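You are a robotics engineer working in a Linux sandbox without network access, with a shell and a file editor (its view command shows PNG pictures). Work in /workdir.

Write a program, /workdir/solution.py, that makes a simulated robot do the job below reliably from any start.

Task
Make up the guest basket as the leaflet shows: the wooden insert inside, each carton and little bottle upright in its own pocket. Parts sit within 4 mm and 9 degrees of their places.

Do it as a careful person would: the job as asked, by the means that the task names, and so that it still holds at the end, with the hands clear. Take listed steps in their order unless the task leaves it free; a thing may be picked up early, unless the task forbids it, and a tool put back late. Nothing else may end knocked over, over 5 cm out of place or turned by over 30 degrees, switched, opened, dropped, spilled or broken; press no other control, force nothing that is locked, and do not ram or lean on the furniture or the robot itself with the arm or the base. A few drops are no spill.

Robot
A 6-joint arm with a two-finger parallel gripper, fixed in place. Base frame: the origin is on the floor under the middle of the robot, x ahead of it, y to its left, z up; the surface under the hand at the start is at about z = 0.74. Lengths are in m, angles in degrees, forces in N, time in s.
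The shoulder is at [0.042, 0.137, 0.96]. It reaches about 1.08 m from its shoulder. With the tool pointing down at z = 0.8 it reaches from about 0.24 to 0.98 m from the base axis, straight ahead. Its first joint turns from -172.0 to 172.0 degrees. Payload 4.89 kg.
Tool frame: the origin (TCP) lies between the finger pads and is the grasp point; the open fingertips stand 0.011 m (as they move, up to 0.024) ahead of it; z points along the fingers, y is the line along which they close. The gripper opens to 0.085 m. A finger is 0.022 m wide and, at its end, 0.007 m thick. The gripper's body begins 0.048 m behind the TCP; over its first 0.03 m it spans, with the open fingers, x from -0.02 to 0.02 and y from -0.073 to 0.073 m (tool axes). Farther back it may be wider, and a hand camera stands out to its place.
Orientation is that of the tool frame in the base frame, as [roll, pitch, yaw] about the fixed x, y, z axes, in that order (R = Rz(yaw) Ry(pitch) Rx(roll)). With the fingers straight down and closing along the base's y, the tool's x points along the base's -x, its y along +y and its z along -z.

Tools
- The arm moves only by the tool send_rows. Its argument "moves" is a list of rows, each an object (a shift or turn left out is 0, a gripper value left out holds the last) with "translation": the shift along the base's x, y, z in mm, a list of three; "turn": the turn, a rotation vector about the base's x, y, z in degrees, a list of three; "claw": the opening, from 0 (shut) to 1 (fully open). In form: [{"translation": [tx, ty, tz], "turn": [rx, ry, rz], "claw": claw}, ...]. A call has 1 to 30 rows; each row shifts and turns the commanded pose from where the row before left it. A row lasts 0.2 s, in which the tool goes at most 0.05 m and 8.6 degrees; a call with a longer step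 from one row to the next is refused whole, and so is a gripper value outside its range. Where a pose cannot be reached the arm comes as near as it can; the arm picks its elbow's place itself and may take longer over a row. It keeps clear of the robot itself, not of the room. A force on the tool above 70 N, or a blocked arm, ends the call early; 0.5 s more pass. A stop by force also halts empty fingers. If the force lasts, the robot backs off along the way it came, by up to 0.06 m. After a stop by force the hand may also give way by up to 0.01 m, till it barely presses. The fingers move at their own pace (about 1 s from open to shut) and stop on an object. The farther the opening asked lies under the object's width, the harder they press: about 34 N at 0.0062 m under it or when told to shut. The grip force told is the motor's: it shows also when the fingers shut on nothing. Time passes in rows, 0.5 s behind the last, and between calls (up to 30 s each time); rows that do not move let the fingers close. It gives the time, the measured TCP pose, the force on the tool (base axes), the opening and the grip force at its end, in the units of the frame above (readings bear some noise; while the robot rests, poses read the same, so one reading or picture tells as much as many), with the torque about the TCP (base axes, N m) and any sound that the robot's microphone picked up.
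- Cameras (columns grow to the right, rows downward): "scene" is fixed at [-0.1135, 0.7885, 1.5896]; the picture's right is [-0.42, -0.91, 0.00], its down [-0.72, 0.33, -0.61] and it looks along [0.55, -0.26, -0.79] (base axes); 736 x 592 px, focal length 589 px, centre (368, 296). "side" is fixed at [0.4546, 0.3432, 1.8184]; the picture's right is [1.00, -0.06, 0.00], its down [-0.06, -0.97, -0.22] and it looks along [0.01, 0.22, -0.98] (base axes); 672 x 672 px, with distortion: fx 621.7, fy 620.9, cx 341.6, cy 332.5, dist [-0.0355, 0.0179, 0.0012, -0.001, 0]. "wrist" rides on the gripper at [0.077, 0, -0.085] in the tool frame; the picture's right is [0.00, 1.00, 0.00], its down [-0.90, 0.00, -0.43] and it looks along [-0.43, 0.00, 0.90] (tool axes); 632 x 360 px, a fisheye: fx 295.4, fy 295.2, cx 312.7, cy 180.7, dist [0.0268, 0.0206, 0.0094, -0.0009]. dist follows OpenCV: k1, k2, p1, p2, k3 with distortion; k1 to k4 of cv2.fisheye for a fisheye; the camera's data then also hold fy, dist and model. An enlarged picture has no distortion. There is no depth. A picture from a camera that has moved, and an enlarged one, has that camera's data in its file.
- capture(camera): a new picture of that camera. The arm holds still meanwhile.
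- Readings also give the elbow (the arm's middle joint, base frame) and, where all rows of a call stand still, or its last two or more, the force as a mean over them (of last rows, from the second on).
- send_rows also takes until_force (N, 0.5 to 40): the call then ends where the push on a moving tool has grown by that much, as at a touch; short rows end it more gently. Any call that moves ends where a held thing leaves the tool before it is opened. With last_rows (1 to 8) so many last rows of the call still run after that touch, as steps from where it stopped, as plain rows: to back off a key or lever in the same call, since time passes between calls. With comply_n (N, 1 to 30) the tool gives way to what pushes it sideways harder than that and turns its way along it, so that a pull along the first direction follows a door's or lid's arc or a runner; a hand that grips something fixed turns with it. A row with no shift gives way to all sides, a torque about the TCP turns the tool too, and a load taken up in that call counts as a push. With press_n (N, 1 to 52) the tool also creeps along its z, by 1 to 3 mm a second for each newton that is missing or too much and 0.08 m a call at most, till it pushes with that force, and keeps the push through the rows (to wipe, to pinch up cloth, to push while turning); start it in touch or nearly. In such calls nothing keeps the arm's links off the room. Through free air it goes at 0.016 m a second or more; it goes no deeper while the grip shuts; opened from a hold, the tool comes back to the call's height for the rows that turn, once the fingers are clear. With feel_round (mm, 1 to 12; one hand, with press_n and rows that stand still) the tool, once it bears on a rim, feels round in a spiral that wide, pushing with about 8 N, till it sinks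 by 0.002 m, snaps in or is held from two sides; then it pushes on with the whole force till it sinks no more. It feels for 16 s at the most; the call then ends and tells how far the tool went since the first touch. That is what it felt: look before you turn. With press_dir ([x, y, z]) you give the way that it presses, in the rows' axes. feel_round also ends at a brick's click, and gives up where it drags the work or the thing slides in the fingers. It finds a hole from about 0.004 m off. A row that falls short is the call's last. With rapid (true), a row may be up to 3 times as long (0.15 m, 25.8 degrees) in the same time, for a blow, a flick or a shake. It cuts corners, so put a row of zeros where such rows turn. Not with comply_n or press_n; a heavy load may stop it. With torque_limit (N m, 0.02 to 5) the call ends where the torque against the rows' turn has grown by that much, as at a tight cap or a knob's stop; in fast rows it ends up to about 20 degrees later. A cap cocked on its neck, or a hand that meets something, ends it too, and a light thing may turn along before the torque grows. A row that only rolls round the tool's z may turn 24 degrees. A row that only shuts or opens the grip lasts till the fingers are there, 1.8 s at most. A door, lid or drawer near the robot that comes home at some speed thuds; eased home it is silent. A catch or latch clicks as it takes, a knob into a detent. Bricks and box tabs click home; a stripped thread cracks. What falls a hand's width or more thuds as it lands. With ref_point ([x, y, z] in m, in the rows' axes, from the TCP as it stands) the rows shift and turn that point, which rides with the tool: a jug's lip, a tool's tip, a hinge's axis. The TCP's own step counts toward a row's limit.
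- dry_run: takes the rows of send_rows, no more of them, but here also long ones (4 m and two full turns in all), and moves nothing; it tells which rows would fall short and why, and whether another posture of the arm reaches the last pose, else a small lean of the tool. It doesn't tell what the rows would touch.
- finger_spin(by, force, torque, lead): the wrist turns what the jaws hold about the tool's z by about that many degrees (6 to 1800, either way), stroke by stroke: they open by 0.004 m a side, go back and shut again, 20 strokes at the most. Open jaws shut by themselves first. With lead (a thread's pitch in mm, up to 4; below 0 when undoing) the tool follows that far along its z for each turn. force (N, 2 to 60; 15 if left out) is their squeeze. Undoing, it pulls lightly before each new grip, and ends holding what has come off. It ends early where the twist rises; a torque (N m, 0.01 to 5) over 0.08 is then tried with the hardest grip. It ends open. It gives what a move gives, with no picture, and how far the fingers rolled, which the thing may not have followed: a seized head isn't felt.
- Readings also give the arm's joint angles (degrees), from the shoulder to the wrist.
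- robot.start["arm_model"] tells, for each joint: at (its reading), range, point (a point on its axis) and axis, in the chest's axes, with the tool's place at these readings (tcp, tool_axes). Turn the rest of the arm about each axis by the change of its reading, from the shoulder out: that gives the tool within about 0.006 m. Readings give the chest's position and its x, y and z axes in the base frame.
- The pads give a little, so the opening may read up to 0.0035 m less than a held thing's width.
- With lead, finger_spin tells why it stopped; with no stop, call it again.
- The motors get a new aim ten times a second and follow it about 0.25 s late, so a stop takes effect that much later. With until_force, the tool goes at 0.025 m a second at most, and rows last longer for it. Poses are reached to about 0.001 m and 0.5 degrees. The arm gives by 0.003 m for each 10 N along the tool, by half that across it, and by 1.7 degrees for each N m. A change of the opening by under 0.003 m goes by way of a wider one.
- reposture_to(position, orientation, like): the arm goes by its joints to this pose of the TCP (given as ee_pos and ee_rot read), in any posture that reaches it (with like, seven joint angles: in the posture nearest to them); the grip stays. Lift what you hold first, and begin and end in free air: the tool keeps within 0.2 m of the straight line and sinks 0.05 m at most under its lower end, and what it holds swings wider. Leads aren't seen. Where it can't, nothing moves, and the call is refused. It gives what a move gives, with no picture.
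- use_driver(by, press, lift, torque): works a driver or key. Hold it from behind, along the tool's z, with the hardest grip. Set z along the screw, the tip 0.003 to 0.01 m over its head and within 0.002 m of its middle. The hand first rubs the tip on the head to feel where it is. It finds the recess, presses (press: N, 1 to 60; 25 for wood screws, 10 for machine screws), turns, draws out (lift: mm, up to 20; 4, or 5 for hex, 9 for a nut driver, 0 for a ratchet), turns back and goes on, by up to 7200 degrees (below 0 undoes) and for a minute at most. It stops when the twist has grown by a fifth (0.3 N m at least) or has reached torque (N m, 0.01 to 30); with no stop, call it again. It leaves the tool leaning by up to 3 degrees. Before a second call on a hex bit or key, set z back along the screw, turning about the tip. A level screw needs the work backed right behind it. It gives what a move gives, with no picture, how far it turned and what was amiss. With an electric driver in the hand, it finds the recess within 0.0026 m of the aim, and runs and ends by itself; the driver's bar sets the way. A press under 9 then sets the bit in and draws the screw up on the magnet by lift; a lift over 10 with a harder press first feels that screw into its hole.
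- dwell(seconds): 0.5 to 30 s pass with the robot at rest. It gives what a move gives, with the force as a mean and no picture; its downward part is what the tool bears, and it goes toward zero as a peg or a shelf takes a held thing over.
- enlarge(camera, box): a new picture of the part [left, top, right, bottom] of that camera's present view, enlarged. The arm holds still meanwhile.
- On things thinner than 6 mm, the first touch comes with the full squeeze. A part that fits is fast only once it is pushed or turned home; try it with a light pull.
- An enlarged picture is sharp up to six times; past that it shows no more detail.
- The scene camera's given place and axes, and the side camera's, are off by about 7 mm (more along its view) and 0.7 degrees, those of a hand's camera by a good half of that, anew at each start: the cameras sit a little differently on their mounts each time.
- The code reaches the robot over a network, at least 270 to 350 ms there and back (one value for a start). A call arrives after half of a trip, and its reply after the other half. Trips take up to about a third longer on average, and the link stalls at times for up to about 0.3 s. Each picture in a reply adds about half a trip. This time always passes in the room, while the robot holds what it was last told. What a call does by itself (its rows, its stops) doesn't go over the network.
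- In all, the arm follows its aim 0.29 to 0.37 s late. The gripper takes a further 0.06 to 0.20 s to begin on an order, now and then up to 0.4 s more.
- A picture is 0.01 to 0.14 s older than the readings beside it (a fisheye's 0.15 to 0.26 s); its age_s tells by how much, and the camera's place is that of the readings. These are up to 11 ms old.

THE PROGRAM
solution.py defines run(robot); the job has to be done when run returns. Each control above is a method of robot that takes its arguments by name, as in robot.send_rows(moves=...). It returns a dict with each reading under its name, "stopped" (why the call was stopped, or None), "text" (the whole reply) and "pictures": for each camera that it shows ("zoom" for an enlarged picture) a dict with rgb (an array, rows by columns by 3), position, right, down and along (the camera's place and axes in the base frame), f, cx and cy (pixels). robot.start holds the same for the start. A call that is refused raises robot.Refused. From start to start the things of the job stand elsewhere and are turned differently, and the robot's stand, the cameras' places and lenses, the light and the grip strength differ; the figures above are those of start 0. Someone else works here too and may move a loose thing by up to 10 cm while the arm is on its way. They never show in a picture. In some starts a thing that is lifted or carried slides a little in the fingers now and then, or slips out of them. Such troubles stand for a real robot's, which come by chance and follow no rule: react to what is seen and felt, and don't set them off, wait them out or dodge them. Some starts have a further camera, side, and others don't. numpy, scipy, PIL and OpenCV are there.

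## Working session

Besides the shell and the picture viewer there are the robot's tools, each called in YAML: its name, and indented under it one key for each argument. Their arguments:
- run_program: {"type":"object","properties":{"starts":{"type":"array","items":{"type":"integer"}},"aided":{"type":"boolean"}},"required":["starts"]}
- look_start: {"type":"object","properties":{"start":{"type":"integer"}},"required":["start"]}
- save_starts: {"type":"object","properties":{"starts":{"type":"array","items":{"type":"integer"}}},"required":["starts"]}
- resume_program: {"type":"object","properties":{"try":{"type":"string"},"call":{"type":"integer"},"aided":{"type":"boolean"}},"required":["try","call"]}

Start 0 reads:
clock: 0.0
ee_pos: [0.5865, 0.2034, 1.0417]
ee_rot: [-180.0, 0.0, -180.0]
force: [-0.5, 0.7, 0.2]
ft_torque: [-0.02, -0.02, 0.05]
opening: 0.0851
grasp_force: 0.0
joint angles: [7.4, 9.2, 0.0, 94.9, 104.2, 90.0, 7.4]
elbow: [0.1272, 0.0172, 1.3799]
chest position: [-0.0, 0.0001, 0.9601]
chest axes: [[1.0, 0.0, 0.0], [0.0, 1.0, 0.0], [0.0, 0.0, 1.0]]
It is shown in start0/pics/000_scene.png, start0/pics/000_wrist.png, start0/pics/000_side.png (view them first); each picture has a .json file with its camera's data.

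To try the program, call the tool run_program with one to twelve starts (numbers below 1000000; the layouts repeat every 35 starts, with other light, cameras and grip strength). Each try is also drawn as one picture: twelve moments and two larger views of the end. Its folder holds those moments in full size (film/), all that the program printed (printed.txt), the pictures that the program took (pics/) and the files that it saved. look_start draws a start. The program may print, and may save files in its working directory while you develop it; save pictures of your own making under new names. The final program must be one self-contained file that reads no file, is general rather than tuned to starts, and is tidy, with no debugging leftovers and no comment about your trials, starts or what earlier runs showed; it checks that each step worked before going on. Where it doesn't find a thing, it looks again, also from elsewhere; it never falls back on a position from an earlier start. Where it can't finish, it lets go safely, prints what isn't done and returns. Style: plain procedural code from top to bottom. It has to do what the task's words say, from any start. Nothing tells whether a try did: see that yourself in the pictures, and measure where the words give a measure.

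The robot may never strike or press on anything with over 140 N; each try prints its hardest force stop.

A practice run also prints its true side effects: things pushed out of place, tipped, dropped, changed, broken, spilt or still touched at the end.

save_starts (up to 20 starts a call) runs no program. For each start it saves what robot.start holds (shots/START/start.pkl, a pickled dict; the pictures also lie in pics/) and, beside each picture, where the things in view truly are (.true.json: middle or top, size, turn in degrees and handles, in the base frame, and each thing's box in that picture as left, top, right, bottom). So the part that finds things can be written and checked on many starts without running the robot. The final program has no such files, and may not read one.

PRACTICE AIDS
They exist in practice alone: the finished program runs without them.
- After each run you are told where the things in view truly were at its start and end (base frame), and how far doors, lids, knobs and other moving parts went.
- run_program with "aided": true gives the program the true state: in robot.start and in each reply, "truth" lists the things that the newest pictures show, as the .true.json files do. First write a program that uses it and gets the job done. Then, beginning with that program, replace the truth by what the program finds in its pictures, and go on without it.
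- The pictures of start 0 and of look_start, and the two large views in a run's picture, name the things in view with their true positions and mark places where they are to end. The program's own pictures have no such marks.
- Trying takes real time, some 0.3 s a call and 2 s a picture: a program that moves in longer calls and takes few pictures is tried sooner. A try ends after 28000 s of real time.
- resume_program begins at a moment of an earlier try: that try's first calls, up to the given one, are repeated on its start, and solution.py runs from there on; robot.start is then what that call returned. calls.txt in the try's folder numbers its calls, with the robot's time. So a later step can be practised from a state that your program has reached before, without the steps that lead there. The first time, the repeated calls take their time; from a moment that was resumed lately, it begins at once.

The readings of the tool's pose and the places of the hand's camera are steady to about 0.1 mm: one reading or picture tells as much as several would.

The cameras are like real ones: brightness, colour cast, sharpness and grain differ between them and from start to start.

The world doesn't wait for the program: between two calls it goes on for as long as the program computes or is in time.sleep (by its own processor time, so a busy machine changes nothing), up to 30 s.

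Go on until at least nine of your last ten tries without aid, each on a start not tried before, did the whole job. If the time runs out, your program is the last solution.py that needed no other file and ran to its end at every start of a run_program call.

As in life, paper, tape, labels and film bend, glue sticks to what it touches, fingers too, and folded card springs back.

```bash
cd /workdir; ls -laR . | head -50; for f in start0/pics/*.json; do echo $f; cat $f; echo; done; nproc; free -g; python3 -c "import cv2, scipy, numpy; print(cv2.__version__, scipy.__version__, numpy.__version__)"
```

```text
.:
total 16
drwxr-xr-x  4 agent agent 4096 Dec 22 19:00 .
drwxr-xr-x 22 root  root  4096 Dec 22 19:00 ..
drwxr-xr-x  2 agent agent 4096 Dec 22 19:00 pics
drwxr-xr-x  3 agent agent 4096 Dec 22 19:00 start0

./pics:
total 8
drwxr-xr-x 2 agent agent 4096 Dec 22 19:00 .
drwxr-xr-x 4 agent agent 4096 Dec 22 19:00 ..

./start0:
total 12
drwxr-xr-x 3 agent agent 4096 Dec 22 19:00 .
drwxr-xr-x 4 agent agent 4096 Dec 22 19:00 ..
drwxr-xr-x 2 agent agent 4096 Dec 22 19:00 pics

./start0/pics:
total 1400
drwxr-xr-x 2 agent agent   4096 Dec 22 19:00 .
drwxr-xr-x 3 agent agent   4096 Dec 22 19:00 ..
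-rw-r--r-- 1 agent agent    200 Jan  1  1970 000_scene.json
-rw-r--r-- 1 agent agent 552113 Jan  1  1970 000_scene.png
-rw-r--r-- 1 agent agent    274 Jan  1  1970 000_side.json
-rw-r--r-- 1 agent agent 568486 Jan  1  1970 000_side.png
-rw-r--r-- 1 agent agent    270 Jan  1  1970 000_wrist.json
-rw-r--r-- 1 agent agent 287380 Jan  1  1970 000_wrist.png
start0/pics/000_scene.json
{"position": [-0.1135, 0.7885, 1.5896], "right": [-0.4226, -0.9063, 0.0], "down": [-0.7171, 0.3343, -0.6115], "along": [0.5542, -0.2584, -0.7912], "f": 589.1, "cx": 368.0, "cy": 296.0, "age_s": 0.106}
start0/pics/000_side.json
{"position": [0.4546, 0.3432, 1.8184], "right": [0.998, -0.063, 0.0], "down": [-0.0615, -0.9742, -0.2173], "along": [0.0137, 0.2169, -0.9761], "f": 621.7, "cx": 341.6, "cy": 332.5, "fy": 620.9, "dist": [-0.0355, 0.0179, 0.0012, -0.001, 0], "model": "radial", "age_s": 0.091}
start0/pics/000_wrist.json
{"position": [0.5087, 0.2025, 1.1261], "right": [0.001, 1.0, 0.0007], "down": [0.9026, -0.0012, 0.4304], "along": [0.4304, 0.0003, -0.9026], "f": 295.4, "cx": 312.7, "cy": 180.7, "fy": 295.2, "dist": [0.0268, 0.0206, 0.0094, -0.0009], "model": "fisheye", "age_s": 0.183}
2
               total        used        free      shared  buff/cache   available
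Mem:               3           0           3           0           0           3
Swap:              0           0           0
4.12.0 1.16.1 2.3.5
```

View /workdir/start0/pics/000_scene.png

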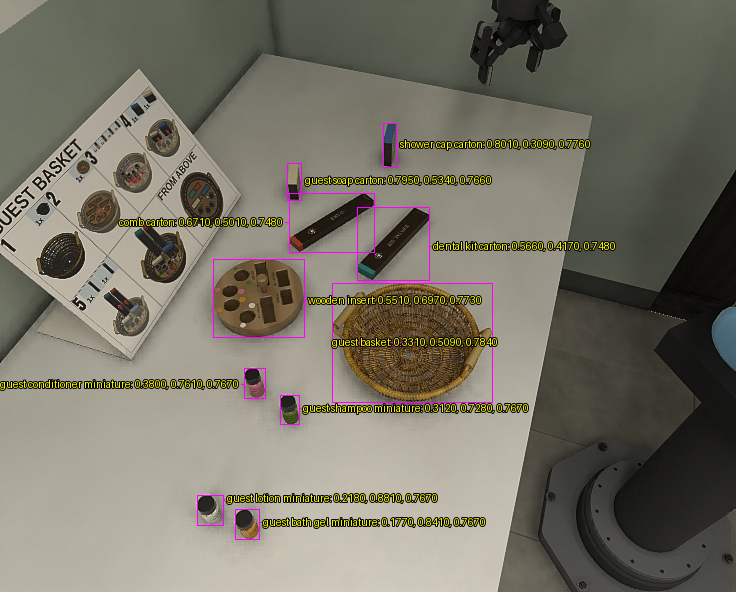

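View /workdir/start0/pics/000_wrist.png

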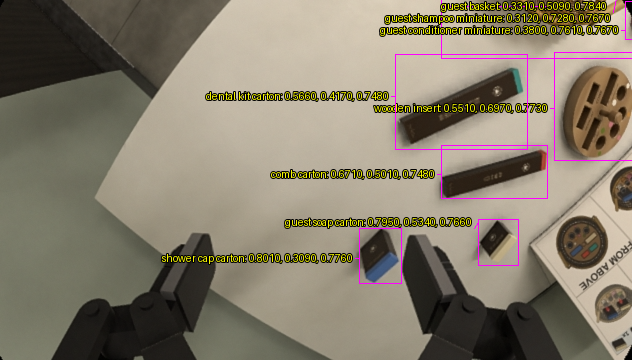

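View /workdir/start0/pics/000_side.png

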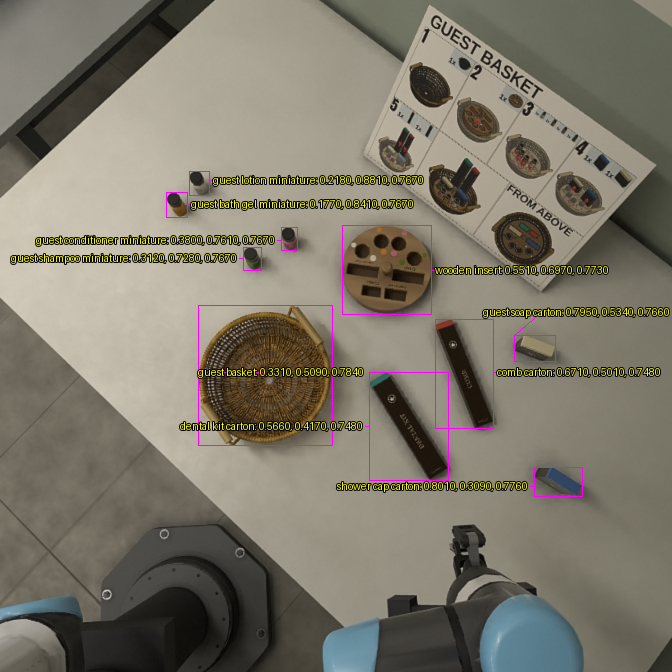

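save_starts:
  starts: [0,1,2,3,4,5,6,7,8,9,10,11,12,13,14,15,16,17,18,19]

```text
shots/0: start.pkl, pics/000_scene.true.json, pics/000_wrist.true.json, pics/000_side.true.json
shots/1: start.pkl, pics/000_scene.true.json, pics/000_wrist.true.json, pics/000_side.true.json
shots/2: start.pkl, pics/000_scene.true.json, pics/000_wrist.true.json, pics/000_side.true.json
shots/3: start.pkl, pics/000_scene.true.json, pics/000_wrist.true.json, pics/000_side.true.json
shots/4: start.pkl, pics/000_scene.true.json, pics/000_wrist.true.json, pics/000_side.true.json
shots/5: start.pkl, pics/000_scene.true.json, pics/000_wrist.true.json, pics/000_side.true.json
shots/6: start.pkl, pics/000_scene.true.json, pics/000_wrist.true.json, pics/000_side.true.json
shots/7: start.pkl, pics/000_scene.true.json, pics/000_wrist.true.json, pics/000_side.true.json
shots/8: start.pkl, pics/000_scene.true.json, pics/000_wrist.true.json, pics/000_side.true.json
shots/9: start.pkl, pics/000_scene.true.json, pics/000_wrist.true.json, pics/000_side.true.json
shots/10: start.pkl, pics/000_scene.true.json, pics/000_wrist.true.json, pics/000_side.true.json
shots/11: start.pkl, pics/000_scene.true.json, pics/000_wrist.true.json, pics/000_side.true.json
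shots/12: start.pkl, pics/000_scene.true.json, pics/000_wrist.true.json, pics/000_side.true.json
shots/13: start.pkl, pics/000_scene.true.json, pics/000_wrist.true.json, pics/000_side.true.json
shots/14: start.pkl, pics/000_scene.true.json, pics/000_wrist.true.json, pics/000_side.true.json
shots/15: start.pkl, pics/000_scene.true.json, pics/000_wrist.true.json, pics/000_side.true.json
shots/16: start.pkl, pics/000_scene.true.json, pics/000_wrist.true.json, pics/000_side.true.json
shots/17: start.pkl, pics/000_scene.true.json, pics/000_wrist.true.json, pics/000_side.true.json
shots/18: start.pkl, pics/000_scene.true.json, pics/000_wrist.true.json, pics/000_side.true.json
shots/19: start.pkl, pics/000_scene.true.json, pics/000_wrist.true.json, pics/000_side.true.json
```

look_start:
  start: 1

```text
clock: 0.0
ee_pos: [0.2323, 0.3934, 1.0891]
ee_rot: [-180.0, 0.0, -180.0]
force: [-0.3, 0.5, -0.4]
ft_torque: [0.04, -0.01, 0.03]
opening: 0.0851
grasp_force: 0.0
joint angles: [48.2, -11.0, 0.0, 107.8, 96.8, 90.0, 48.2]
elbow: [0.0008, -0.0578, 1.379]
chest position: [-0.0001, -0.0002, 0.9601]
chest axes: [[1.0, 0.0, 0.0], [0.0, 1.0, 0.0], [0.0, 0.0, 1.0]]
pictures: runs/002_start1/pics/000_scene.png, runs/002_start1/pics/000_wrist.png, runs/002_start1/pics/000_side.png
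```

```bash
cd /workdir; ls shots/0 shots/0/pics; cat shots/0/pics/000_scene.true.json; echo; python3 -c "
import pickle
s=pickle.load(open('shots/0/start.pkl','rb'))
for k,v in s.items():
    if k=='pictures':
        for c,p in v.items():
            print(c,{a:(b if a!='rgb' else b.shape) for a,b in p.items()})
    else: print(k,v)
"
```

```text
shots/0:
pics
start.pkl

shots/0/pics:
000_scene.json
000_scene.png
000_scene.true.json
000_side.json
000_side.png
000_side.true.json
000_wrist.json
000_wrist.png
000_wrist.true.json
{"time_s": 0.0, "things": [{"name": "guest basket", "centre": [0.331, 0.509, 0.784], "size": [0.244, 0.221, 0.089], "yaw": 42.0, "tilt": 0, "foot_top_z": [0.74, 0.829], "handles": [[0.407, 0.584, 0.821], [0.254, 0.434, 0.821]], "box": [332, 283, 492, 402]}, {"name": "wooden insert", "centre": [0.551, 0.697, 0.773], "size": [0.158, 0.158, 0.066], "yaw": 168.0, "tilt": 0, "foot_top_z": [0.74, 0.806], "box": [213, 259, 304, 337]}, {"name": "guest soap carton", "centre": [0.795, 0.534, 0.766], "size": [0.054, 0.018, 0.052], "yaw": -25.0, "tilt": 0, "foot_top_z": [0.74, 0.792], "box": [287, 163, 301, 200]}, {"name": "shower cap carton", "centre": [0.801, 0.309, 0.776], "size": [0.054, 0.018, 0.072], "yaw": 144.0, "tilt": 0, "foot_top_z": [0.74, 0.812], "box": [383, 123, 396, 167]}, {"name": "dental kit carton", "centre": [0.566, 0.417, 0.748], "size": [0.036, 0.017, 0.192], "yaw": 28.0, "tilt": 90, "foot_top_z": [0.74, 0.757], "box": [357, 207, 429, 280]}, {"name": "comb carton", "centre": [0.671, 0.501, 0.748], "size": [0.031, 0.016, 0.192], "yaw": 16.0, "tilt": 90, "foot_top_z": [0.74, 0.756], "box": [289, 193, 374, 252]}, {"name": "guest shampoo miniature", "centre": [0.312, 0.728, 0.767], "size": [0.024, 0.024, 0.055], "yaw": 72.0, "tilt": 0, "foot_top_z":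 [0.74, 0.795], "box": [280, 395, 299, 424]}, {"name": "guest conditioner miniature", "centre": [0.38, 0.761, 0.767], "size": [0.024, 0.024, 0.055], "yaw": 102.0, "tilt": 0, "foot_top_z": [0.74, 0.795], "box": [244, 368, 265, 398]}, {"name": "guest bath gel miniature", "centre": [0.177, 0.841, 0.767], "size": [0.024, 0.024, 0.055], "yaw": -32.0, "tilt": 0, "foot_top_z": [0.74, 0.795], "box": [235, 509, 259, 539]}, {"name": "guest lotion miniature", "centre": [0.218, 0.881, 0.767], "size": [0.024, 0.024, 0.055], "yaw": -39.0, "tilt": 0, "foot_top_z": [0.74, 0.795], "box": [197, 495, 223, 525]}]}
stopped None
text clock: 0.0
ee_pos: [0.5865, 0.2034, 1.0417]
ee_rot: [-180.0, 0.0, -180.0]
force: [-0.5, 0.7, 0.2]
ft_torque: [-0.02, -0.02, 0.05]
opening: 0.0851
grasp_force: 0.0
joint angles: [7.4, 9.2, 0.0, 94.9, 104.2, 90.0, 7.4]
elbow: [0.1272, 0.0172, 1.3799]
chest position: [-0.0, 0.0001, 0.9601]
chest axes: [[1.0, 0.0, 0.0], [0.0, 1.0, 0.0], [0.0, 0.0, 1.0]]
clock 0.0
ee_pos [0.5865, 0.2034, 1.0417]
ee_rot [-180.0, 0.0, -180.0]
force [-0.5, 0.7, 0.2]
ft_torque [-0.02, -0.02, 0.05]
opening 0.0851
grasp_force 0.0
joint angles [7.4, 9.2, 0.0, 94.9, 104.2, 90.0, 7.4]
elbow [0.1272, 0.0172, 1.3799]
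chest position [-0.0, 0.0001, 0.9601]
chest axes [[1.0, 0.0, 0.0], [0.0, 1.0, 0.0], [0.0, 0.0, 1.0]]
scene {'position': array([-0.1135,  0.7885,  1.5896]), 'right': array([-0.4226, -0.9063,  0.    ]), 'down': array([-0.7171,  0.3343, -0.6115]), 'along': array([ 0.5542, -0.2584, -0.7912]), 'f': 589.1, 'cx': 368.0, 'cy': 296.0, 'age_s': 0.106, 'rgb': (592, 736, 3)}
wrist {'position': array([0.5087, 0.2025, 1.1261]), 'right': array([1.e-03, 1.e+00, 7.e-04]), 'down': array([ 0.9026, -0.0012,  0.4304]), 'along': array([ 4.304e-01,  3.000e-04, -9.026e-01]), 'f': 295.4, 'cx': 312.7, 'cy': 180.7, 'fy': 295.2, 'dist': array([ 0.0268,  0.0206,  0.0094, -0.0009]), 'model': 'fisheye', 'age_s': 0.183, 'rgb': (360, 632, 3)}
side {'position': array([0.4546, 0.3432, 1.8184]), 'right': array([ 0.998, -0.063,  0.   ]), 'down': array([-0.0615, -0.9742, -0.2173]), 'along': array([ 0.0137,  0.2169, -0.9761]), 'f': 621.7, 'cx': 341.6, 'cy': 332.5, 'fy': 620.9, 'dist': array([-0.0355,  0.0179,  0.0012, -0.001 ,  0.    ]), 'model': 'radial', 'age_s': 0.091, 'rgb': (672, 672, 3)}
arm_model {'at': [7.38, 9.23, 0.0, 94.93, 104.15, 89.99, 7.39], 'range': [[-170.0, 170.0], [-95.0, 112.0], [0.0, 0.0], [2.0, 164.0], [-66.0, 273.0], [-170.0, 170.0], [-175.0, 175.0]], 'point': [[0.06, 0.0, 0.0], [0.0423, 0.1369, 0.0], [0.0423, 0.1369, 0.0], [0.1267, 0.0157, 0.4195], [0.5036, 0.0645, 0.3236], [0.4873, 0.1905, 0.3236], [0.5865, 0.2033, 0.2236]], 'axis': [[0.0, 0.0, 1.0], [-0.1285, 0.9917, 0.0], [0.0, 0.0, 0.0], [-0.1285, 0.9917, 0.0], [0.1285, -0.9917, 0.0], [-0.9917, -0.1285, 0.0001], [-0.0001, 0.0001, -1.0]], 'slides': [False, False, False, False, False, False, False], 'tcp': [0.5865, 0.2034, 0.0816], 'tool_axes': [[-1.0, 0.0002, 0.0001], [0.0002, 1.0, 0.0001], [-0.0001, 0.0001, -1.0]]}
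```

View /workdir/runs/002_start1/pics/000_scene.png

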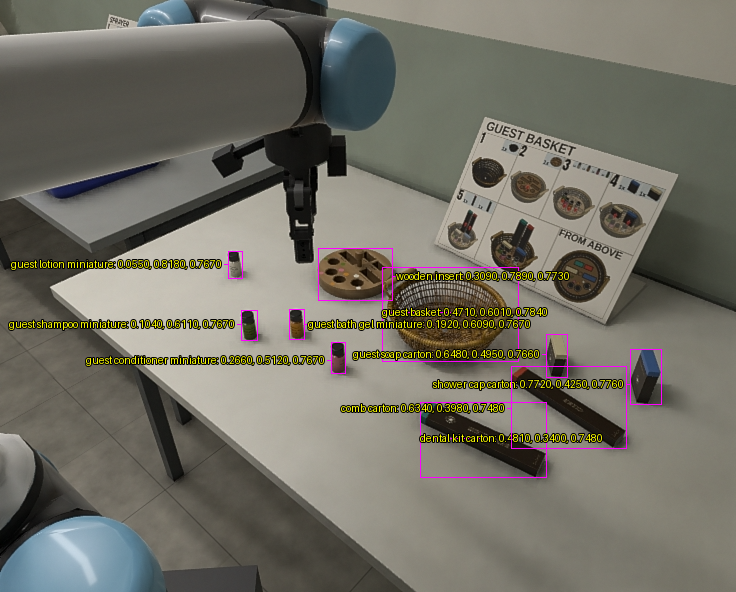

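save_starts:
  starts: [20,21,22,23,24,25,26,27,28,29,30,31,32,33,34]

```text
shots/20: start.pkl, pics/000_scene.true.json, pics/000_wrist.true.json, pics/000_side.true.json
shots/21: start.pkl, pics/000_scene.true.json, pics/000_wrist.true.json, pics/000_side.true.json
shots/22: start.pkl, pics/000_scene.true.json, pics/000_wrist.true.json, pics/000_side.true.json
shots/23: start.pkl, pics/000_scene.true.json, pics/000_wrist.true.json, pics/000_side.true.json
shots/24: start.pkl, pics/000_scene.true.json, pics/000_wrist.true.json, pics/000_side.true.json
shots/25: start.pkl, pics/000_scene.true.json, pics/000_wrist.true.json, pics/000_side.true.json
shots/26: start.pkl, pics/000_scene.true.json, pics/000_wrist.true.json, pics/000_side.true.json
shots/27: start.pkl, pics/000_scene.true.json, pics/000_wrist.true.json, pics/000_side.true.json
shots/28: start.pkl, pics/000_scene.true.json, pics/000_wrist.true.json, pics/000_side.true.json
shots/29: start.pkl, pics/000_scene.true.json, pics/000_wrist.true.json, pics/000_side.true.json
shots/30: start.pkl, pics/000_scene.true.json, pics/000_wrist.true.json, pics/000_side.true.json
shots/31: start.pkl, pics/000_scene.true.json, pics/000_wrist.true.json, pics/000_side.true.json
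shots/32: start.pkl, pics/000_scene.true.json, pics/000_wrist.true.json, pics/000_side.true.json
shots/33: start.pkl, pics/000_scene.true.json, pics/000_wrist.true.json, pics/000_side.true.json
shots/34: start.pkl, pics/000_scene.true.json, pics/000_wrist.true.json, pics/000_side.true.json
```

```bash
cd /workdir; mkdir -p tmp; cat > tmp/survey.py <<'E'
import pickle, json, glob, numpy as np, cv2
import sys
for i in range(35):
    s=pickle.load(open(f'shots/{i}/start.pkl','rb'))
    P=s['pictures']
    T={}
    for c in P:
        for t in json.load(open(f'shots/{i}/pics/000_{c}.true.json'))['things']:
            T[t['name']]=t
    print(i,'ee',s['ee_pos'],s['ee_rot'],'chest',s['chest position'],list(P))
    for c,p in P.items():
        print('   ',c,p['position'],p['along'],p['f'],p['rgb'].shape,p.get('model'),p.get('dist'))
    for n,t in T.items():
        print('      ',n,t['centre'],t['size'],t['yaw'],t['tilt'],t['foot_top_z'])
E
python3 tmp/survey.py > tmp/survey.txt; head -130 tmp/survey.txt
```

```text
0 ee [0.5865, 0.2034, 1.0417] [-180.0, 0.0, -180.0] chest [-0.0, 0.0001, 0.9601] ['scene', 'wrist', 'side']
    scene [-0.1135  0.7885  1.5896] [ 0.5542 -0.2584 -0.7912] 589.1 (592, 736, 3) None None
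    wrist [0.5087 0.2025 1.1261] [ 4.304e-01  3.000e-04 -9.026e-01] 295.4 (360, 632, 3) fisheye [ 0.0268  0.0206  0.0094 -0.0009]
    side [0.4546 0.3432 1.8184] [ 0.0137  0.2169 -0.9761] 621.7 (672, 672, 3) radial [-0.0355  0.0179  0.0012 -0.001   0.    ]
       guest basket [0.331, 0.509, 0.784] [0.244, 0.221, 0.089] 42.0 0 [0.74, 0.829]
       wooden insert [0.551, 0.697, 0.773] [0.158, 0.158, 0.066] 168.0 0 [0.74, 0.806]
       guest soap carton [0.795, 0.534, 0.766] [0.054, 0.018, 0.052] -25.0 0 [0.74, 0.792]
       shower cap carton [0.801, 0.309, 0.776] [0.054, 0.018, 0.072] 144.0 0 [0.74, 0.812]
       dental kit carton [0.566, 0.417, 0.748] [0.036, 0.017, 0.192] 28.0 90 [0.74, 0.757]
       comb carton [0.671, 0.501, 0.748] [0.031, 0.016, 0.192] 16.0 90 [0.74, 0.756]
       guest shampoo miniature [0.312, 0.728, 0.767] [0.024, 0.024, 0.055] 72.0 0 [0.74, 0.795]
       guest conditioner miniature [0.38, 0.761, 0.767] [0.024, 0.024, 0.055] 102.0 0 [0.74, 0.795]
       guest bath gel miniature [0.177, 0.841, 0.767] [0.024, 0.024, 0.055] -32.0 0 [0.74, 0.795]
       guest lotion miniature [0.218, 0.881, 0.767] [0.024, 0.024, 0.055] -39.0 0 [0.74, 0.795]
1 ee [0.2323, 0.3934, 1.0891] [-180.0, 0.0, -180.0] chest [-0.0001, -0.0002, 0.9601] ['scene', 'wrist', 'side']
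    scene [ 0.2773 -0.2365  1.4582] [ 0.0563  0.7984 -0.5994] 585.1 (592, 736, 3) None None
    wrist [0.1551 0.3941 1.1736] [ 4.306e-01 -6.000e-04 -9.025e-01] 295.4 (360, 632, 3) fisheye [ 0.0268  0.0206  0.0094 -0.0009]
    side [0.1592 0.4531 1.8524] [ 0.1397  0.0997 -0.9852] 593.6 (672, 672, 3) radial [-0.0355  0.0179  0.0012 -0.001   0.    ]
       guest basket [0.471, 0.601, 0.784] [0.244, 0.221, 0.089] -42.0 0 [0.74, 0.829]
       wooden insert [0.309, 0.789, 0.773] [0.158, 0.158, 0.066] -60.0 0 [0.74, 0.806]
       guest soap carton [0.648, 0.495, 0.766] [0.054, 0.018, 0.052] 81.0 0 [0.74, 0.792]
       shower cap carton [0.772, 0.425, 0.776] [0.054, 0.018, 0.072] 77.0 0 [0.74, 0.812]
       dental kit carton [0.481, 0.34, 0.748] [0.036, 0.017, 0.192] 54.0 90 [0.74, 0.757]
       comb carton [0.634, 0.398, 0.748] [0.031, 0.016, 0.192] 38.0 90 [0.74, 0.756]
       guest shampoo miniature [0.104, 0.611, 0.767] [0.024, 0.024, 0.055] 12.0 0 [0.74, 0.795]
       guest conditioner miniature [0.266, 0.512, 0.767] [0.024, 0.024, 0.055] 78.0 0 [0.74, 0.795]
       guest bath gel miniature [0.192, 0.609, 0.767] [0.024, 0.024, 0.055] 158.0 0 [0.74, 0.795]
       guest lotion miniature [0.055, 0.818, 0.767] [0.024, 0.024, 0.055] -23.0 0 [0.74, 0.795]
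2 ee [0.4671, 0.3477, 1.0783] [180.0, 0.0, -180.0] chest [0.0001, -0.0001, 0.9599] ['scene', 'wrist', 'side']
    scene [-0.3111  0.8447  1.3795] [ 0.7633 -0.301  -0.5716] 706.4 (592, 736, 3) None None
    wrist [0.3896 0.347  1.1627] [ 4.309e-01 -3.000e-04 -9.024e-01] 295.4 (360, 632, 3) fisheye [ 0.0268  0.0206  0.0094 -0.0009]
    side [0.121  0.4281 1.7909] [ 0.2932  0.1185 -0.9487] 577.8 (672, 672, 3) radial [-0.0355  0.0179  0.0012 -0.001   0.    ]
       guest basket [0.559, 0.612, 0.784] [0.244, 0.221, 0.089] -42.0 0 [0.74, 0.829]
       wooden insert [0.38, 0.811, 0.773] [0.158, 0.158, 0.066] -33.0 0 [0.74, 0.806]
       guest soap carton [0.449, 0.464, 0.766] [0.054, 0.018, 0.052] -26.0 0 [0.74, 0.792]
       shower cap carton [0.733, 0.435, 0.776] [0.054, 0.018, 0.072] 132.0 0 [0.74, 0.812]
       dental kit carton [0.543, 0.341, 0.748] [0.036, 0.017, 0.192] 32.0 90 [0.74, 0.757]
       comb carton [0.724, 0.368, 0.748] [0.031, 0.016, 0.192] 48.0 90 [0.74, 0.756]
       guest shampoo miniature [0.169, 0.811, 0.767] [0.024, 0.024, 0.055] 50.0 0 [0.74, 0.795]
       guest conditioner miniature [0.321, 0.941, 0.767] [0.024, 0.024, 0.055] 57.0 0 [0.74, 0.795]
       guest bath gel miniature [0.351, 0.59, 0.767] [0.024, 0.024, 0.055] -75.0 0 [0.74, 0.795]
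       guest lotion miniature [0.251, 0.941, 0.767] [0.024, 0.024, 0.055] -139.0 0 [0.74, 0.795]
3 ee [0.3488, 0.4006, 1.1084] [-180.0, 0.0, 180.0] chest [-0.0001, 0.0, 0.96] ['scene', 'wrist', 'side']
    scene [ 0.6365 -0.1433  1.5911] [-0.2046  0.5715 -0.7947] 596.7 (592, 736, 3) None None
    wrist [0.273  0.4009 1.1927] [ 0.4316  0.001  -0.9021] 295.4 (360, 632, 3) fisheye [ 0.0268  0.0206  0.0094 -0.0009]
    side [0.304  0.3514 1.8388] [ 0.1085  0.0752 -0.9912] 558.1 (672, 672, 3) radial [-0.0355  0.0179  0.0012 -0.001   0.    ]
       guest basket [0.528, 0.562, 0.784] [0.244, 0.221, 0.089] -26.0 0 [0.74, 0.829]
       wooden insert [0.385, 0.801, 0.773] [0.158, 0.158, 0.066] 34.0 0 [0.74, 0.806]
       guest soap carton [0.769, 0.44, 0.766] [0.054, 0.018, 0.052] 147.0 0 [0.74, 0.792]
       shower cap carton [0.434, 0.316, 0.776] [0.054, 0.018, 0.072] -59.0 0 [0.74, 0.812]
       dental kit carton [0.674, 0.25, 0.748] [0.036, 0.017, 0.192] 58.0 90 [0.74, 0.757]
       comb carton [0.712, 0.357, 0.748] [0.031, 0.016, 0.192] 53.0 90 [0.74, 0.756]
       guest shampoo miniature [0.172, 0.51, 0.767] [0.024, 0.024, 0.055] 174.0 0 [0.74, 0.795]
       guest conditioner miniature [0.285, 0.695, 0.767] [0.024, 0.024, 0.055] 101.0 0 [0.74, 0.795]
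       guest bath gel miniature [0.244, 0.751, 0.767] [0.024, 0.024, 0.055] 53.0 0 [0.74, 0.795]
       guest lotion miniature [0.225, 0.856, 0.767] [0.024, 0.024, 0.055] -15.0 0 [0.74, 0.795]
4 ee [-0.0235, 0.5203, 1.088] [-180.0, 0.0, 180.0] chest [0.0, -0.0001, 0.9601] ['scene', 'wrist', 'side']
    scene [0.7183 0.1095 1.5556] [-0.3467  0.5018 -0.7925] 629.5 (592, 736, 3) None None
    wrist [-0.1008  0.5192  1.1723] [ 0.4301  0.0011 -0.9028] 295.4 (360, 632, 3) fisheye [ 0.0268  0.0206  0.0094 -0.0009]
    side [0.2979 0.5636 1.8172] [ 0.0465  0.0449 -0.9979] 601.3 (672, 672, 3) radial [-0.0355  0.0179  0.0012 -0.001   0.    ]
       guest basket [0.304, 0.546, 0.784] [0.244, 0.221, 0.089] 138.0 0 [0.74, 0.829]
       wooden insert [0.346, 0.908, 0.773] [0.158, 0.158, 0.066] 123.0 0 [0.74, 0.806]
       guest soap carton [0.658, 0.551, 0.766] [0.054, 0.018, 0.052] -120.0 0 [0.74, 0.792]
       shower cap carton [0.565, 0.636, 0.776] [0.054, 0.018, 0.072] 174.0 0 [0.74, 0.812]
       dental kit carton [0.558, 0.387, 0.748] [0.036, 0.017, 0.192] 75.0 90 [0.74, 0.757]
       comb carton [0.6, 0.499, 0.748] [0.031, 0.016, 0.192] 41.0 90 [0.74, 0.756]
       guest shampoo miniature [0.604, 0.717, 0.767] [0.024, 0.024, 0.055] -141.0 0 [0.74, 0.795]
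       guest conditioner miniature [0.148, 0.626, 0.767] [0.024, 0.024, 0.055] -131.0 0 [0.74, 0.795]
       guest bath gel miniature [0.111, 0.935, 0.767] [0.024, 0.024, 0.055] 9.0 0 [0.74, 0.795]
       guest lotion miniature [0.3, 0.763, 0.767] [0.024, 0.024, 0.055] 180.0 0 [0.74, 0.795]
5 ee [0.5601, 0.0198, 1.0764] [180.0, 0.0, 180.0] chest [0.0002, -0.0001, 0.9601] ['scene', 'wrist', 'side']
    scene [-0.157   0.6415  1.6777] [ 0.6107 -0.1516 -0.7772] 685.8 (592, 736, 3) None None
    wrist [0.4833 0.0209 1.1608] [ 0.431  -0.0015 -0.9024] 295.4 (360, 632, 3) fisheye [ 0.0268  0.0206  0.0094 -0.0009]
    side [0.3796 0.4284 1.9119] [ 0.0914  0.0925 -0.9915] 665.6 (672, 672, 3) radial [-0.0355  0.0179  0.0012 -0.001   0.    ]
       guest basket [0.6, 0.622, 0.784] [0.244, 0.221, 0.089] 119.0 0 [0.74, 0.829]
       wooden insert [0.429, 0.934, 0.773] [0.158, 0.158, 0.066] 86.0 0 [0.74, 0.806]
       guest soap carton [0.594, 0.311, 0.766] [0.054, 0.018, 0.052] 10.0 0 [0.74, 0.792]
       shower cap carton [0.828, 0.474, 0.776] [0.054, 0.018, 0.072] -84.0 0 [0.74, 0.812]
       dental kit carton [0.723, 0.306, 0.748] [0.036, 0.017, 0.192] 48.0 90 [0.74, 0.757]
       comb carton [0.767, 0.363, 0.748] [0.031, 0.016, 0.192] 45.0 90 [0.74, 0.756]
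       guest shampoo miniature [0.337, 0.637, 0.767] [0.024, 0.024, 0.055] -158.0 0 [0.74, 0.795]
       guest conditioner miniature [0.42, 0.729, 0.767] [0.024, 0.024, 0.055] 129.0 0 [0.74, 0.795]
       guest bath gel miniature [0.245, 0.535, 0.767] [0.024, 0.024, 0.055] 100.0 0 [0.74, 0.795]
       guest lotion miniature [0.289, 0.661, 0.767] [0.024, 0.024, 0.055] -166.0 0 [0.74, 0.795]
6 ee [0.4552, 0.1988, 1.0929] [180.0, 0.0, 180.0] chest [0.0001, -0.0, 0.9599] ['scene', 'wrist', 'side']
    scene [-0.6049  0.6808  1.645 ] [ 0.7714 -0.1852 -0.6088] 813.3 (592, 736, 3) None None
    wrist [0.3773 0.1988 1.1773] [ 4.300e-01  5.000e-04 -9.028e-01] 295.4 (360, 632, 3) fisheye [ 0.0268  0.0206  0.0094 -0.0009]
    side [0.1648 0.4536 1.8081] [ 0.2303 -0.025  -0.9728] 513.9 (672, 672, 3) radial [-0.0355  0.0179  0.0012 -0.001   0.    ]
       guest basket [0.506, 0.5, 0.784] [0.244, 0.221, 0.089] -49.0 0 [0.74, 0.829]
       wooden insert [0.404, 0.753, 0.773] [0.158, 0.158, 0.066] -39.0 0 [0.74, 0.806]
       guest soap carton [0.539, 0.189, 0.766] [0.054, 0.018, 0.052] 49.0 0 [0.74, 0.792]
       shower cap carton [0.716, 0.42, 0.776] [0.054, 0.018, 0.072] 82.0 0 [0.74, 0.812]
       dental kit carton [0.611, 0.258, 0.748] [0.036, 0.017, 0.192] 38.0 90 [0.74, 0.757]
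       comb carton [0.699, 0.312, 0.748] [0.031, 0.016, 0.192] 30.0 90 [0.74, 0.756]
       guest shampoo miniature [0.235, 0.822, 0.767] [0.024, 0.024, 0.055] 122.0 0 [0.74, 0.795]
       guest conditioner miniature [0.174, 0.748, 0.767] [0.024, 0.024, 0.055] 57.0 0 [0.74, 0.795]
       guest bath gel miniature [0.225, 0.706, 0.767] [0.024, 0.024, 0.055] 161.0 0 [0.74, 0.795]
       guest lotion miniature [0.626, 0.62, 0.767] [0.024, 0.024, 0.055] 130.0 0 [0.74, 0.795]
7 ee [0.0633, 0.5761, 1.0627] [-180.0, 0.0, -180.0] chest [-0.0001, -0.0002, 0.96] ['scene', 'wrist', 'side']
    scene [ 0.7456 -0.2063  1.5243] [-0.253   0.6552 -0.7119] 653.8 (592, 736, 3) None None
    wrist [-0.0143  0.5749  1.1469] [ 0.4302 -0.0012 -0.9028] 295.4 (360, 632, 3) fisheye [ 0.0268  0.0206  0.0094 -0.0009]
    side [0.4381 0.3157 1.8391] [ 0.0474  0.0963 -0.9942] 637.1 (672, 672, 3) radial [-0.0355  0.0179  0.0012 -0.001   0.    ]
       guest basket [0.591, 0.501, 0.784] [0.244, 0.221, 0.089] -46.0 0 [0.74, 0.829]
       wooden insert [0.405, 0.683, 0.773] [0.158, 0.158, 0.066] -43.0 0 [0.74, 0.806]
       guest soap carton [0.503, 0.303, 0.766] [0.054, 0.018, 0.052] 112.0 0 [0.74, 0.792]
       shower cap carton [0.665, 0.633, 0.776] [0.054, 0.018, 0.072] -31.0 0 [0.74, 0.812]
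       dental kit carton [0.662, 0.206, 0.748] [0.036, 0.017, 0.192] 70.0 90 [0.74, 0.757]
       comb carton [0.79, 0.334, 0.748] [0.031, 0.016, 0.192] 24.0 90 [0.74, 0.756]
       guest shampoo miniature [0.305, 0.536, 0.767] [0.024, 0.024, 0.055] -160.0 0 [0.74, 0.795]
       guest conditioner miniature [0.358, 0.499, 0.767] [0.024, 0.024, 0.055] -60.0 0 [0.74, 0.795]
       guest bath gel miniature [0.43, 0.419, 0.767] [0.024, 0.024, 0.055] -34.0 0 [0.74, 0.795]
       guest lotion miniature [0.384, 0.851, 0.767] [0.024, 0.024, 0.055] 65.0 0 [0.74, 0.795]
8 ee [0.4976, 0.1061, 1.0777] [-180.0, 0.0, 180.0] chest [-0.0001, 0.0001, 0.9599] ['scene', 'wrist', 'side']
    scene [-0.2538  0.4689  1.5173] [ 0.7143 -0.0929 -0.6936] 668.5 (592, 736, 3) None None
    wrist [0.4197 0.1065 1.1621] [ 4.307e-01  1.000e-04 -9.025e-01] 295.4 (360, 632, 3) fisheye [ 0.0268  0.0206  0.0094 -0.0009]
    side [0.2812 0.3087 1.8335] [ 0.1471  0.0891 -0.9851] 622.2 (672, 672, 3) radial [-0.0355  0.0179  0.0012 -0.001   0.    ]
       guest basket [0.538, 0.474, 0.784] [0.244, 0.221, 0.089] -34.0 0 [0.74, 0.829]
       wooden insert [0.39, 0.674, 0.773] [0.158, 0.158, 0.066] -38.0 0 [0.74, 0.806]
       guest soap carton [0.733, 0.375, 0.766] [0.054, 0.018, 0.052] -102.0 0 [0.74, 0.792]
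       shower cap carton [0.818, 0.162, 0.776] [0.054, 0.018, 0.072] 121.0 0 [0.74, 0.812]
       dental kit carton [0.534, 0.194, 0.748] [0.036, 0.017, 0.192] 31.0 90 [0.74, 0.757]
       comb carton [0.698, 0.263, 0.748] [0.031, 0.016, 0.192] 51.0 90 [0.74, 0.756]
       guest shampoo miniature [0.309, 0.376, 0.767] [0.024, 0.024, 0.055] -15.0 0 [0.74, 0.795]
       guest conditioner miniature [0.263, 0.76, 0.767] [0.024, 0.024, 0.055] -141.0 0 [0.74, 0.795]
       guest bath gel miniature [0.286, 0.569, 0.767] [0.024, 0.024, 0.055] 67.0 0 [0.74, 0.795]
       guest lotion miniature [0.184, 0.727, 0.767] [0.024, 0.024, 0.055] 50.0 0 [0.74, 0.795]
9 ee [0.21, 0.4796, 1.1028] [-180.0, 0.0, 180.0] chest [0.0, -0.0001, 0.9601] ['scene', 'wrist', 'side']
    scene [ 0.7684 -0.0322  1.5881] [-0.3906  0.5069 -0.7684] 549.0 (592, 736, 3) None None
    wrist [0.1337 0.4806 1.1872] [ 4.298e-01  1.000e-04 -9.029e-01] 295.4 (360, 632, 3) fisheye [ 0.0268  0.0206  0.0094 -0.0009]
    side [0.2281 0.3485 1.8397] [ 0.0959  0.1413 -0.9853] 563.9 (672, 672, 3) radial [-0.0355  0.0179  0.0012 -0.001   0.    ]
```

```bash
cd /workdir; cat > tmp/mont.py <<'E'
import pickle, numpy as np, cv2
for cam in ['scene','side','wrist']:
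  for k in range(3):
    ims=[]
    for i in range(k*12,k*12+12):
        if i<35:
            s=pickle.load(open(f'shots/{i}/start.pkl','rb'))
            p=s['pictures'].get(cam)
        else: p=None
        im=np.zeros((400,480,3),np.uint8)
        if p is not None:
            r=p['rgb'][:,:,::-1]; sc=min(480/r.shape[1],400/r.shape[0])
            r=cv2.resize(r,None,fx=sc,fy=sc,interpolation=cv2.INTER_AREA)
            im[:r.shape[0],:r.shape[1]]=r
        cv2.putText(im,str(i),(5,25),0,0.9,(0,255,255),2)
        ims.append(im)
    cv2.imwrite(f'tmp/m_{cam}_{k}.jpg',np.vstack([np.hstack(ims[j*4:j*4+4]) for j in range(3)]))
E
python3 tmp/mont.py
```

```text
(no output)
```

View /workdir/tmp/m_scene_0.jpg

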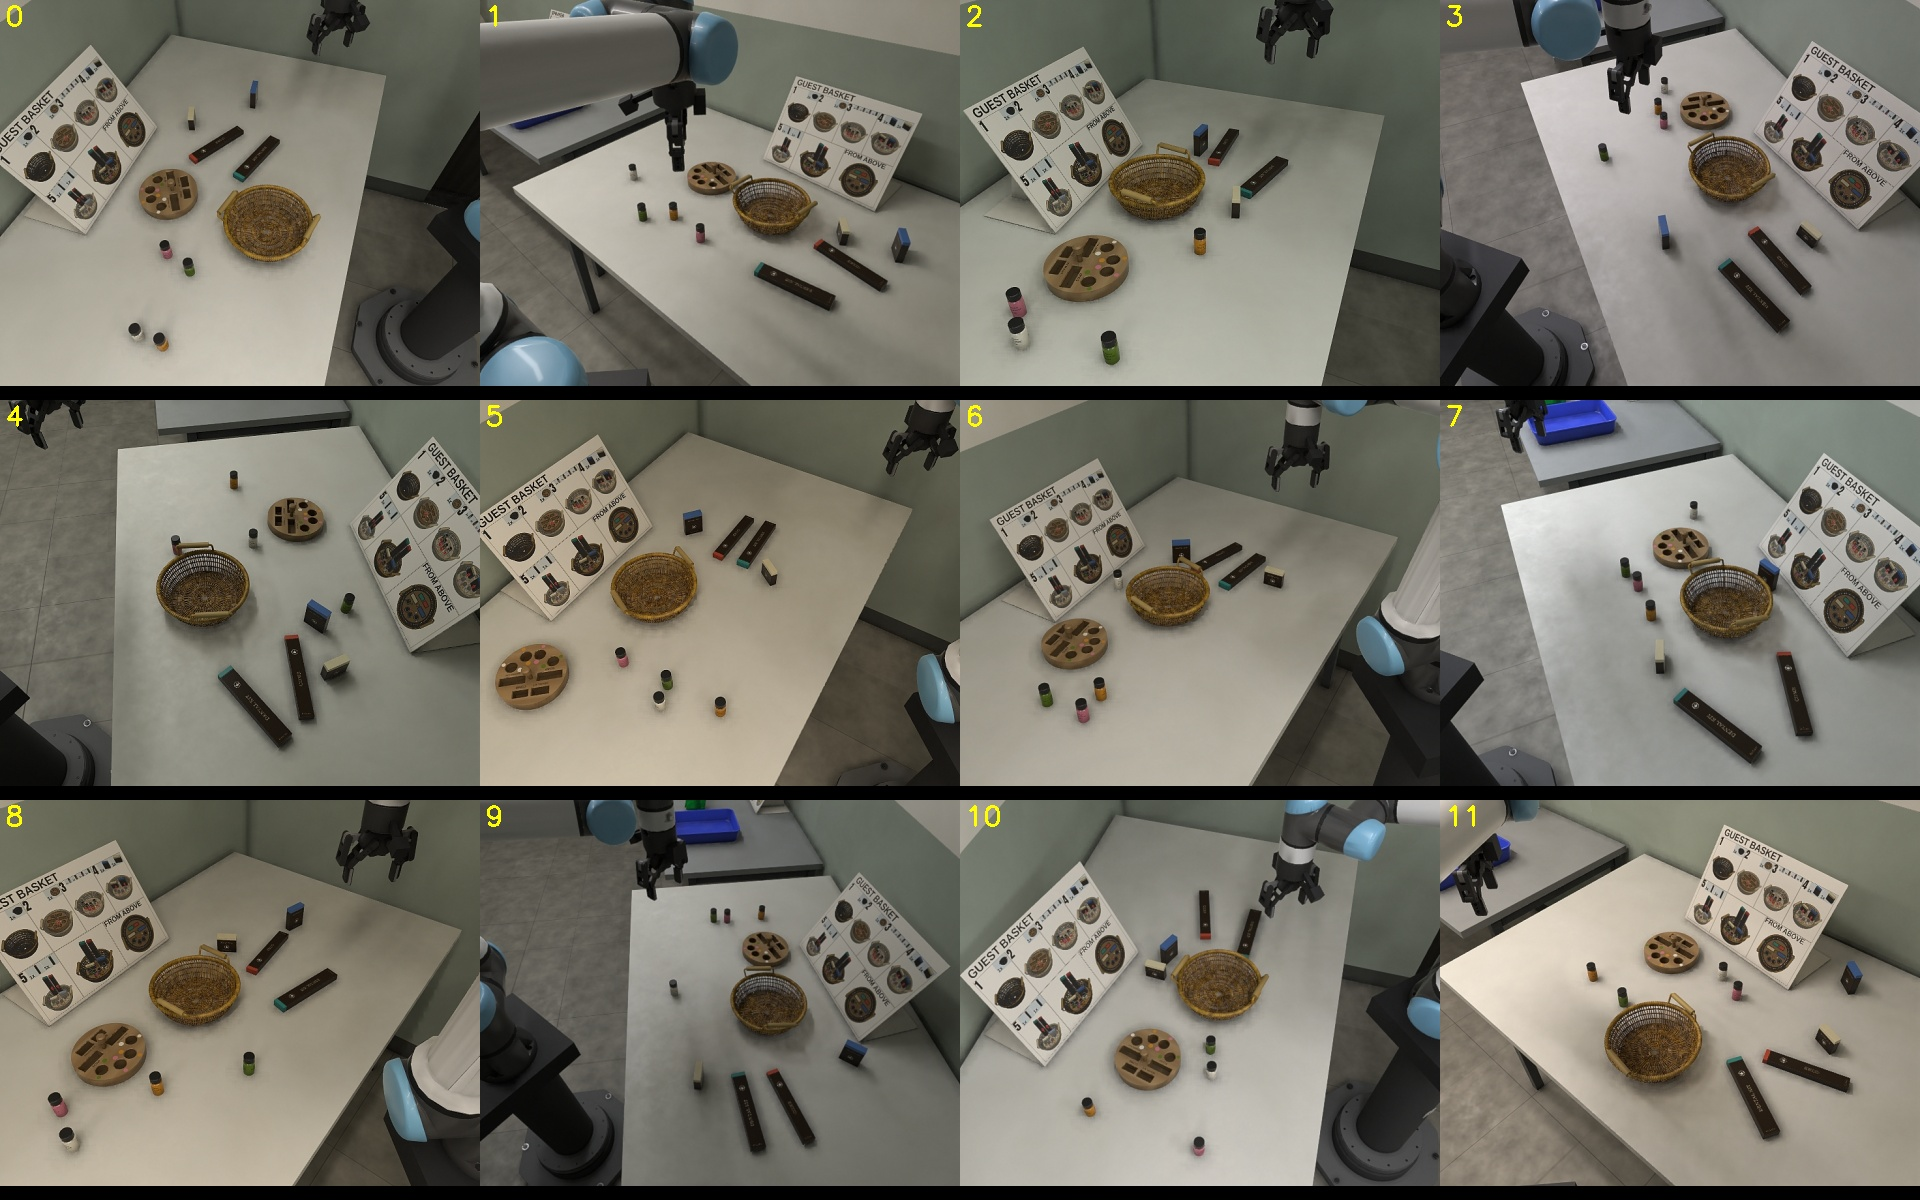

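View /workdir/tmp/m_side_1.jpg

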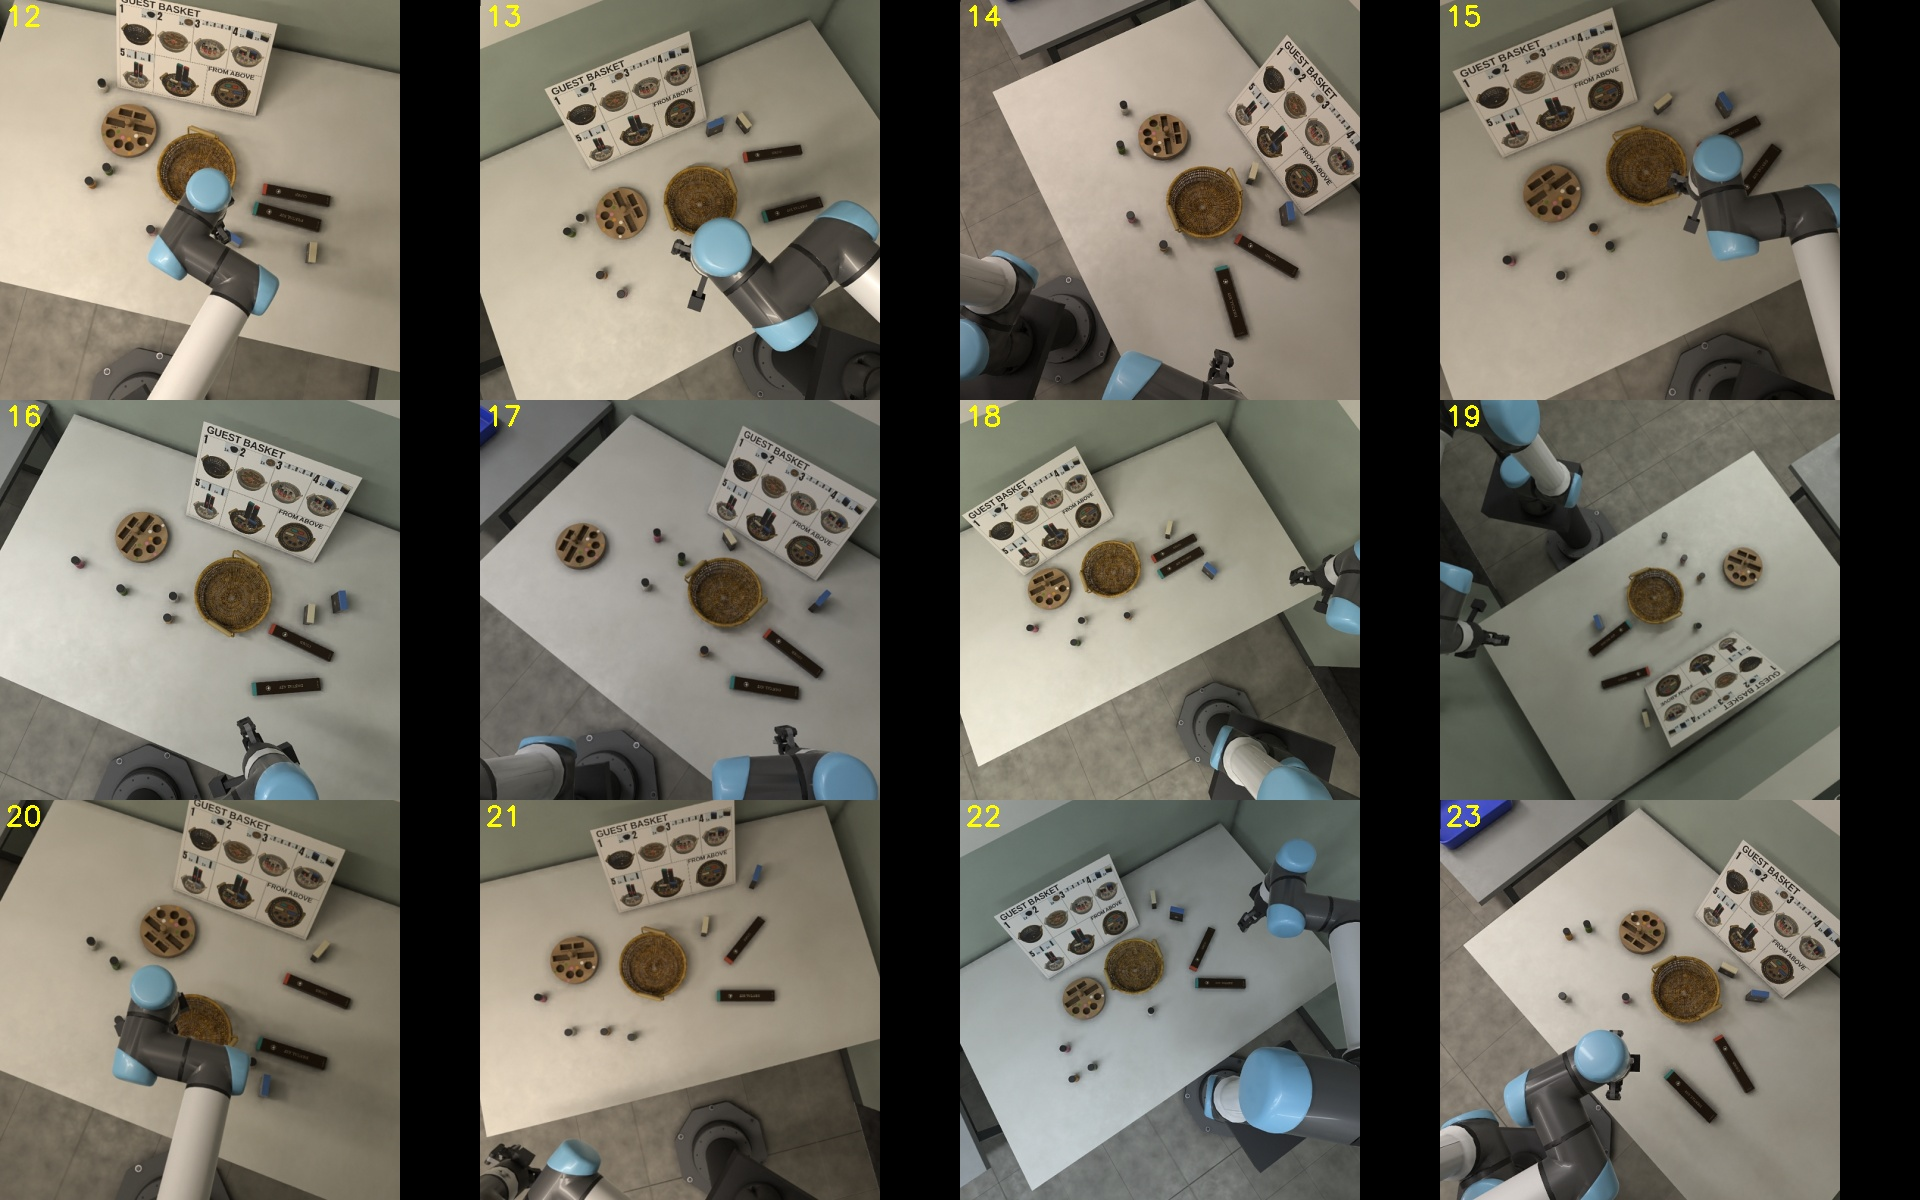

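```bash
cd /workdir; cat > solution.py <<'E'
import numpy as np, cv2, pickle
def run(robot):
    print(robot.start.get('truth'))
    n=0
    for box in [[360,0,660,300],[400,20,510,130],[450,80,560,190],[490,110,600,220],[540,140,650,250],[360,90,470,200],[410,135,520,245],[470,180,580,290],[330,215,442,327],[185,290,345,450],[160,160,305,280],[360,310,500,490],[505,325,565,375],[525,455,590,505]]:
        r=robot.enlarge(camera='side',box=box)
        p=r['pictures']['zoom']
        print(box,{k:(v if k!='rgb' else v.shape) for k,v in p.items()})
    print(r['text'])
    print(r.keys())
E
```

```text
(no output)
```

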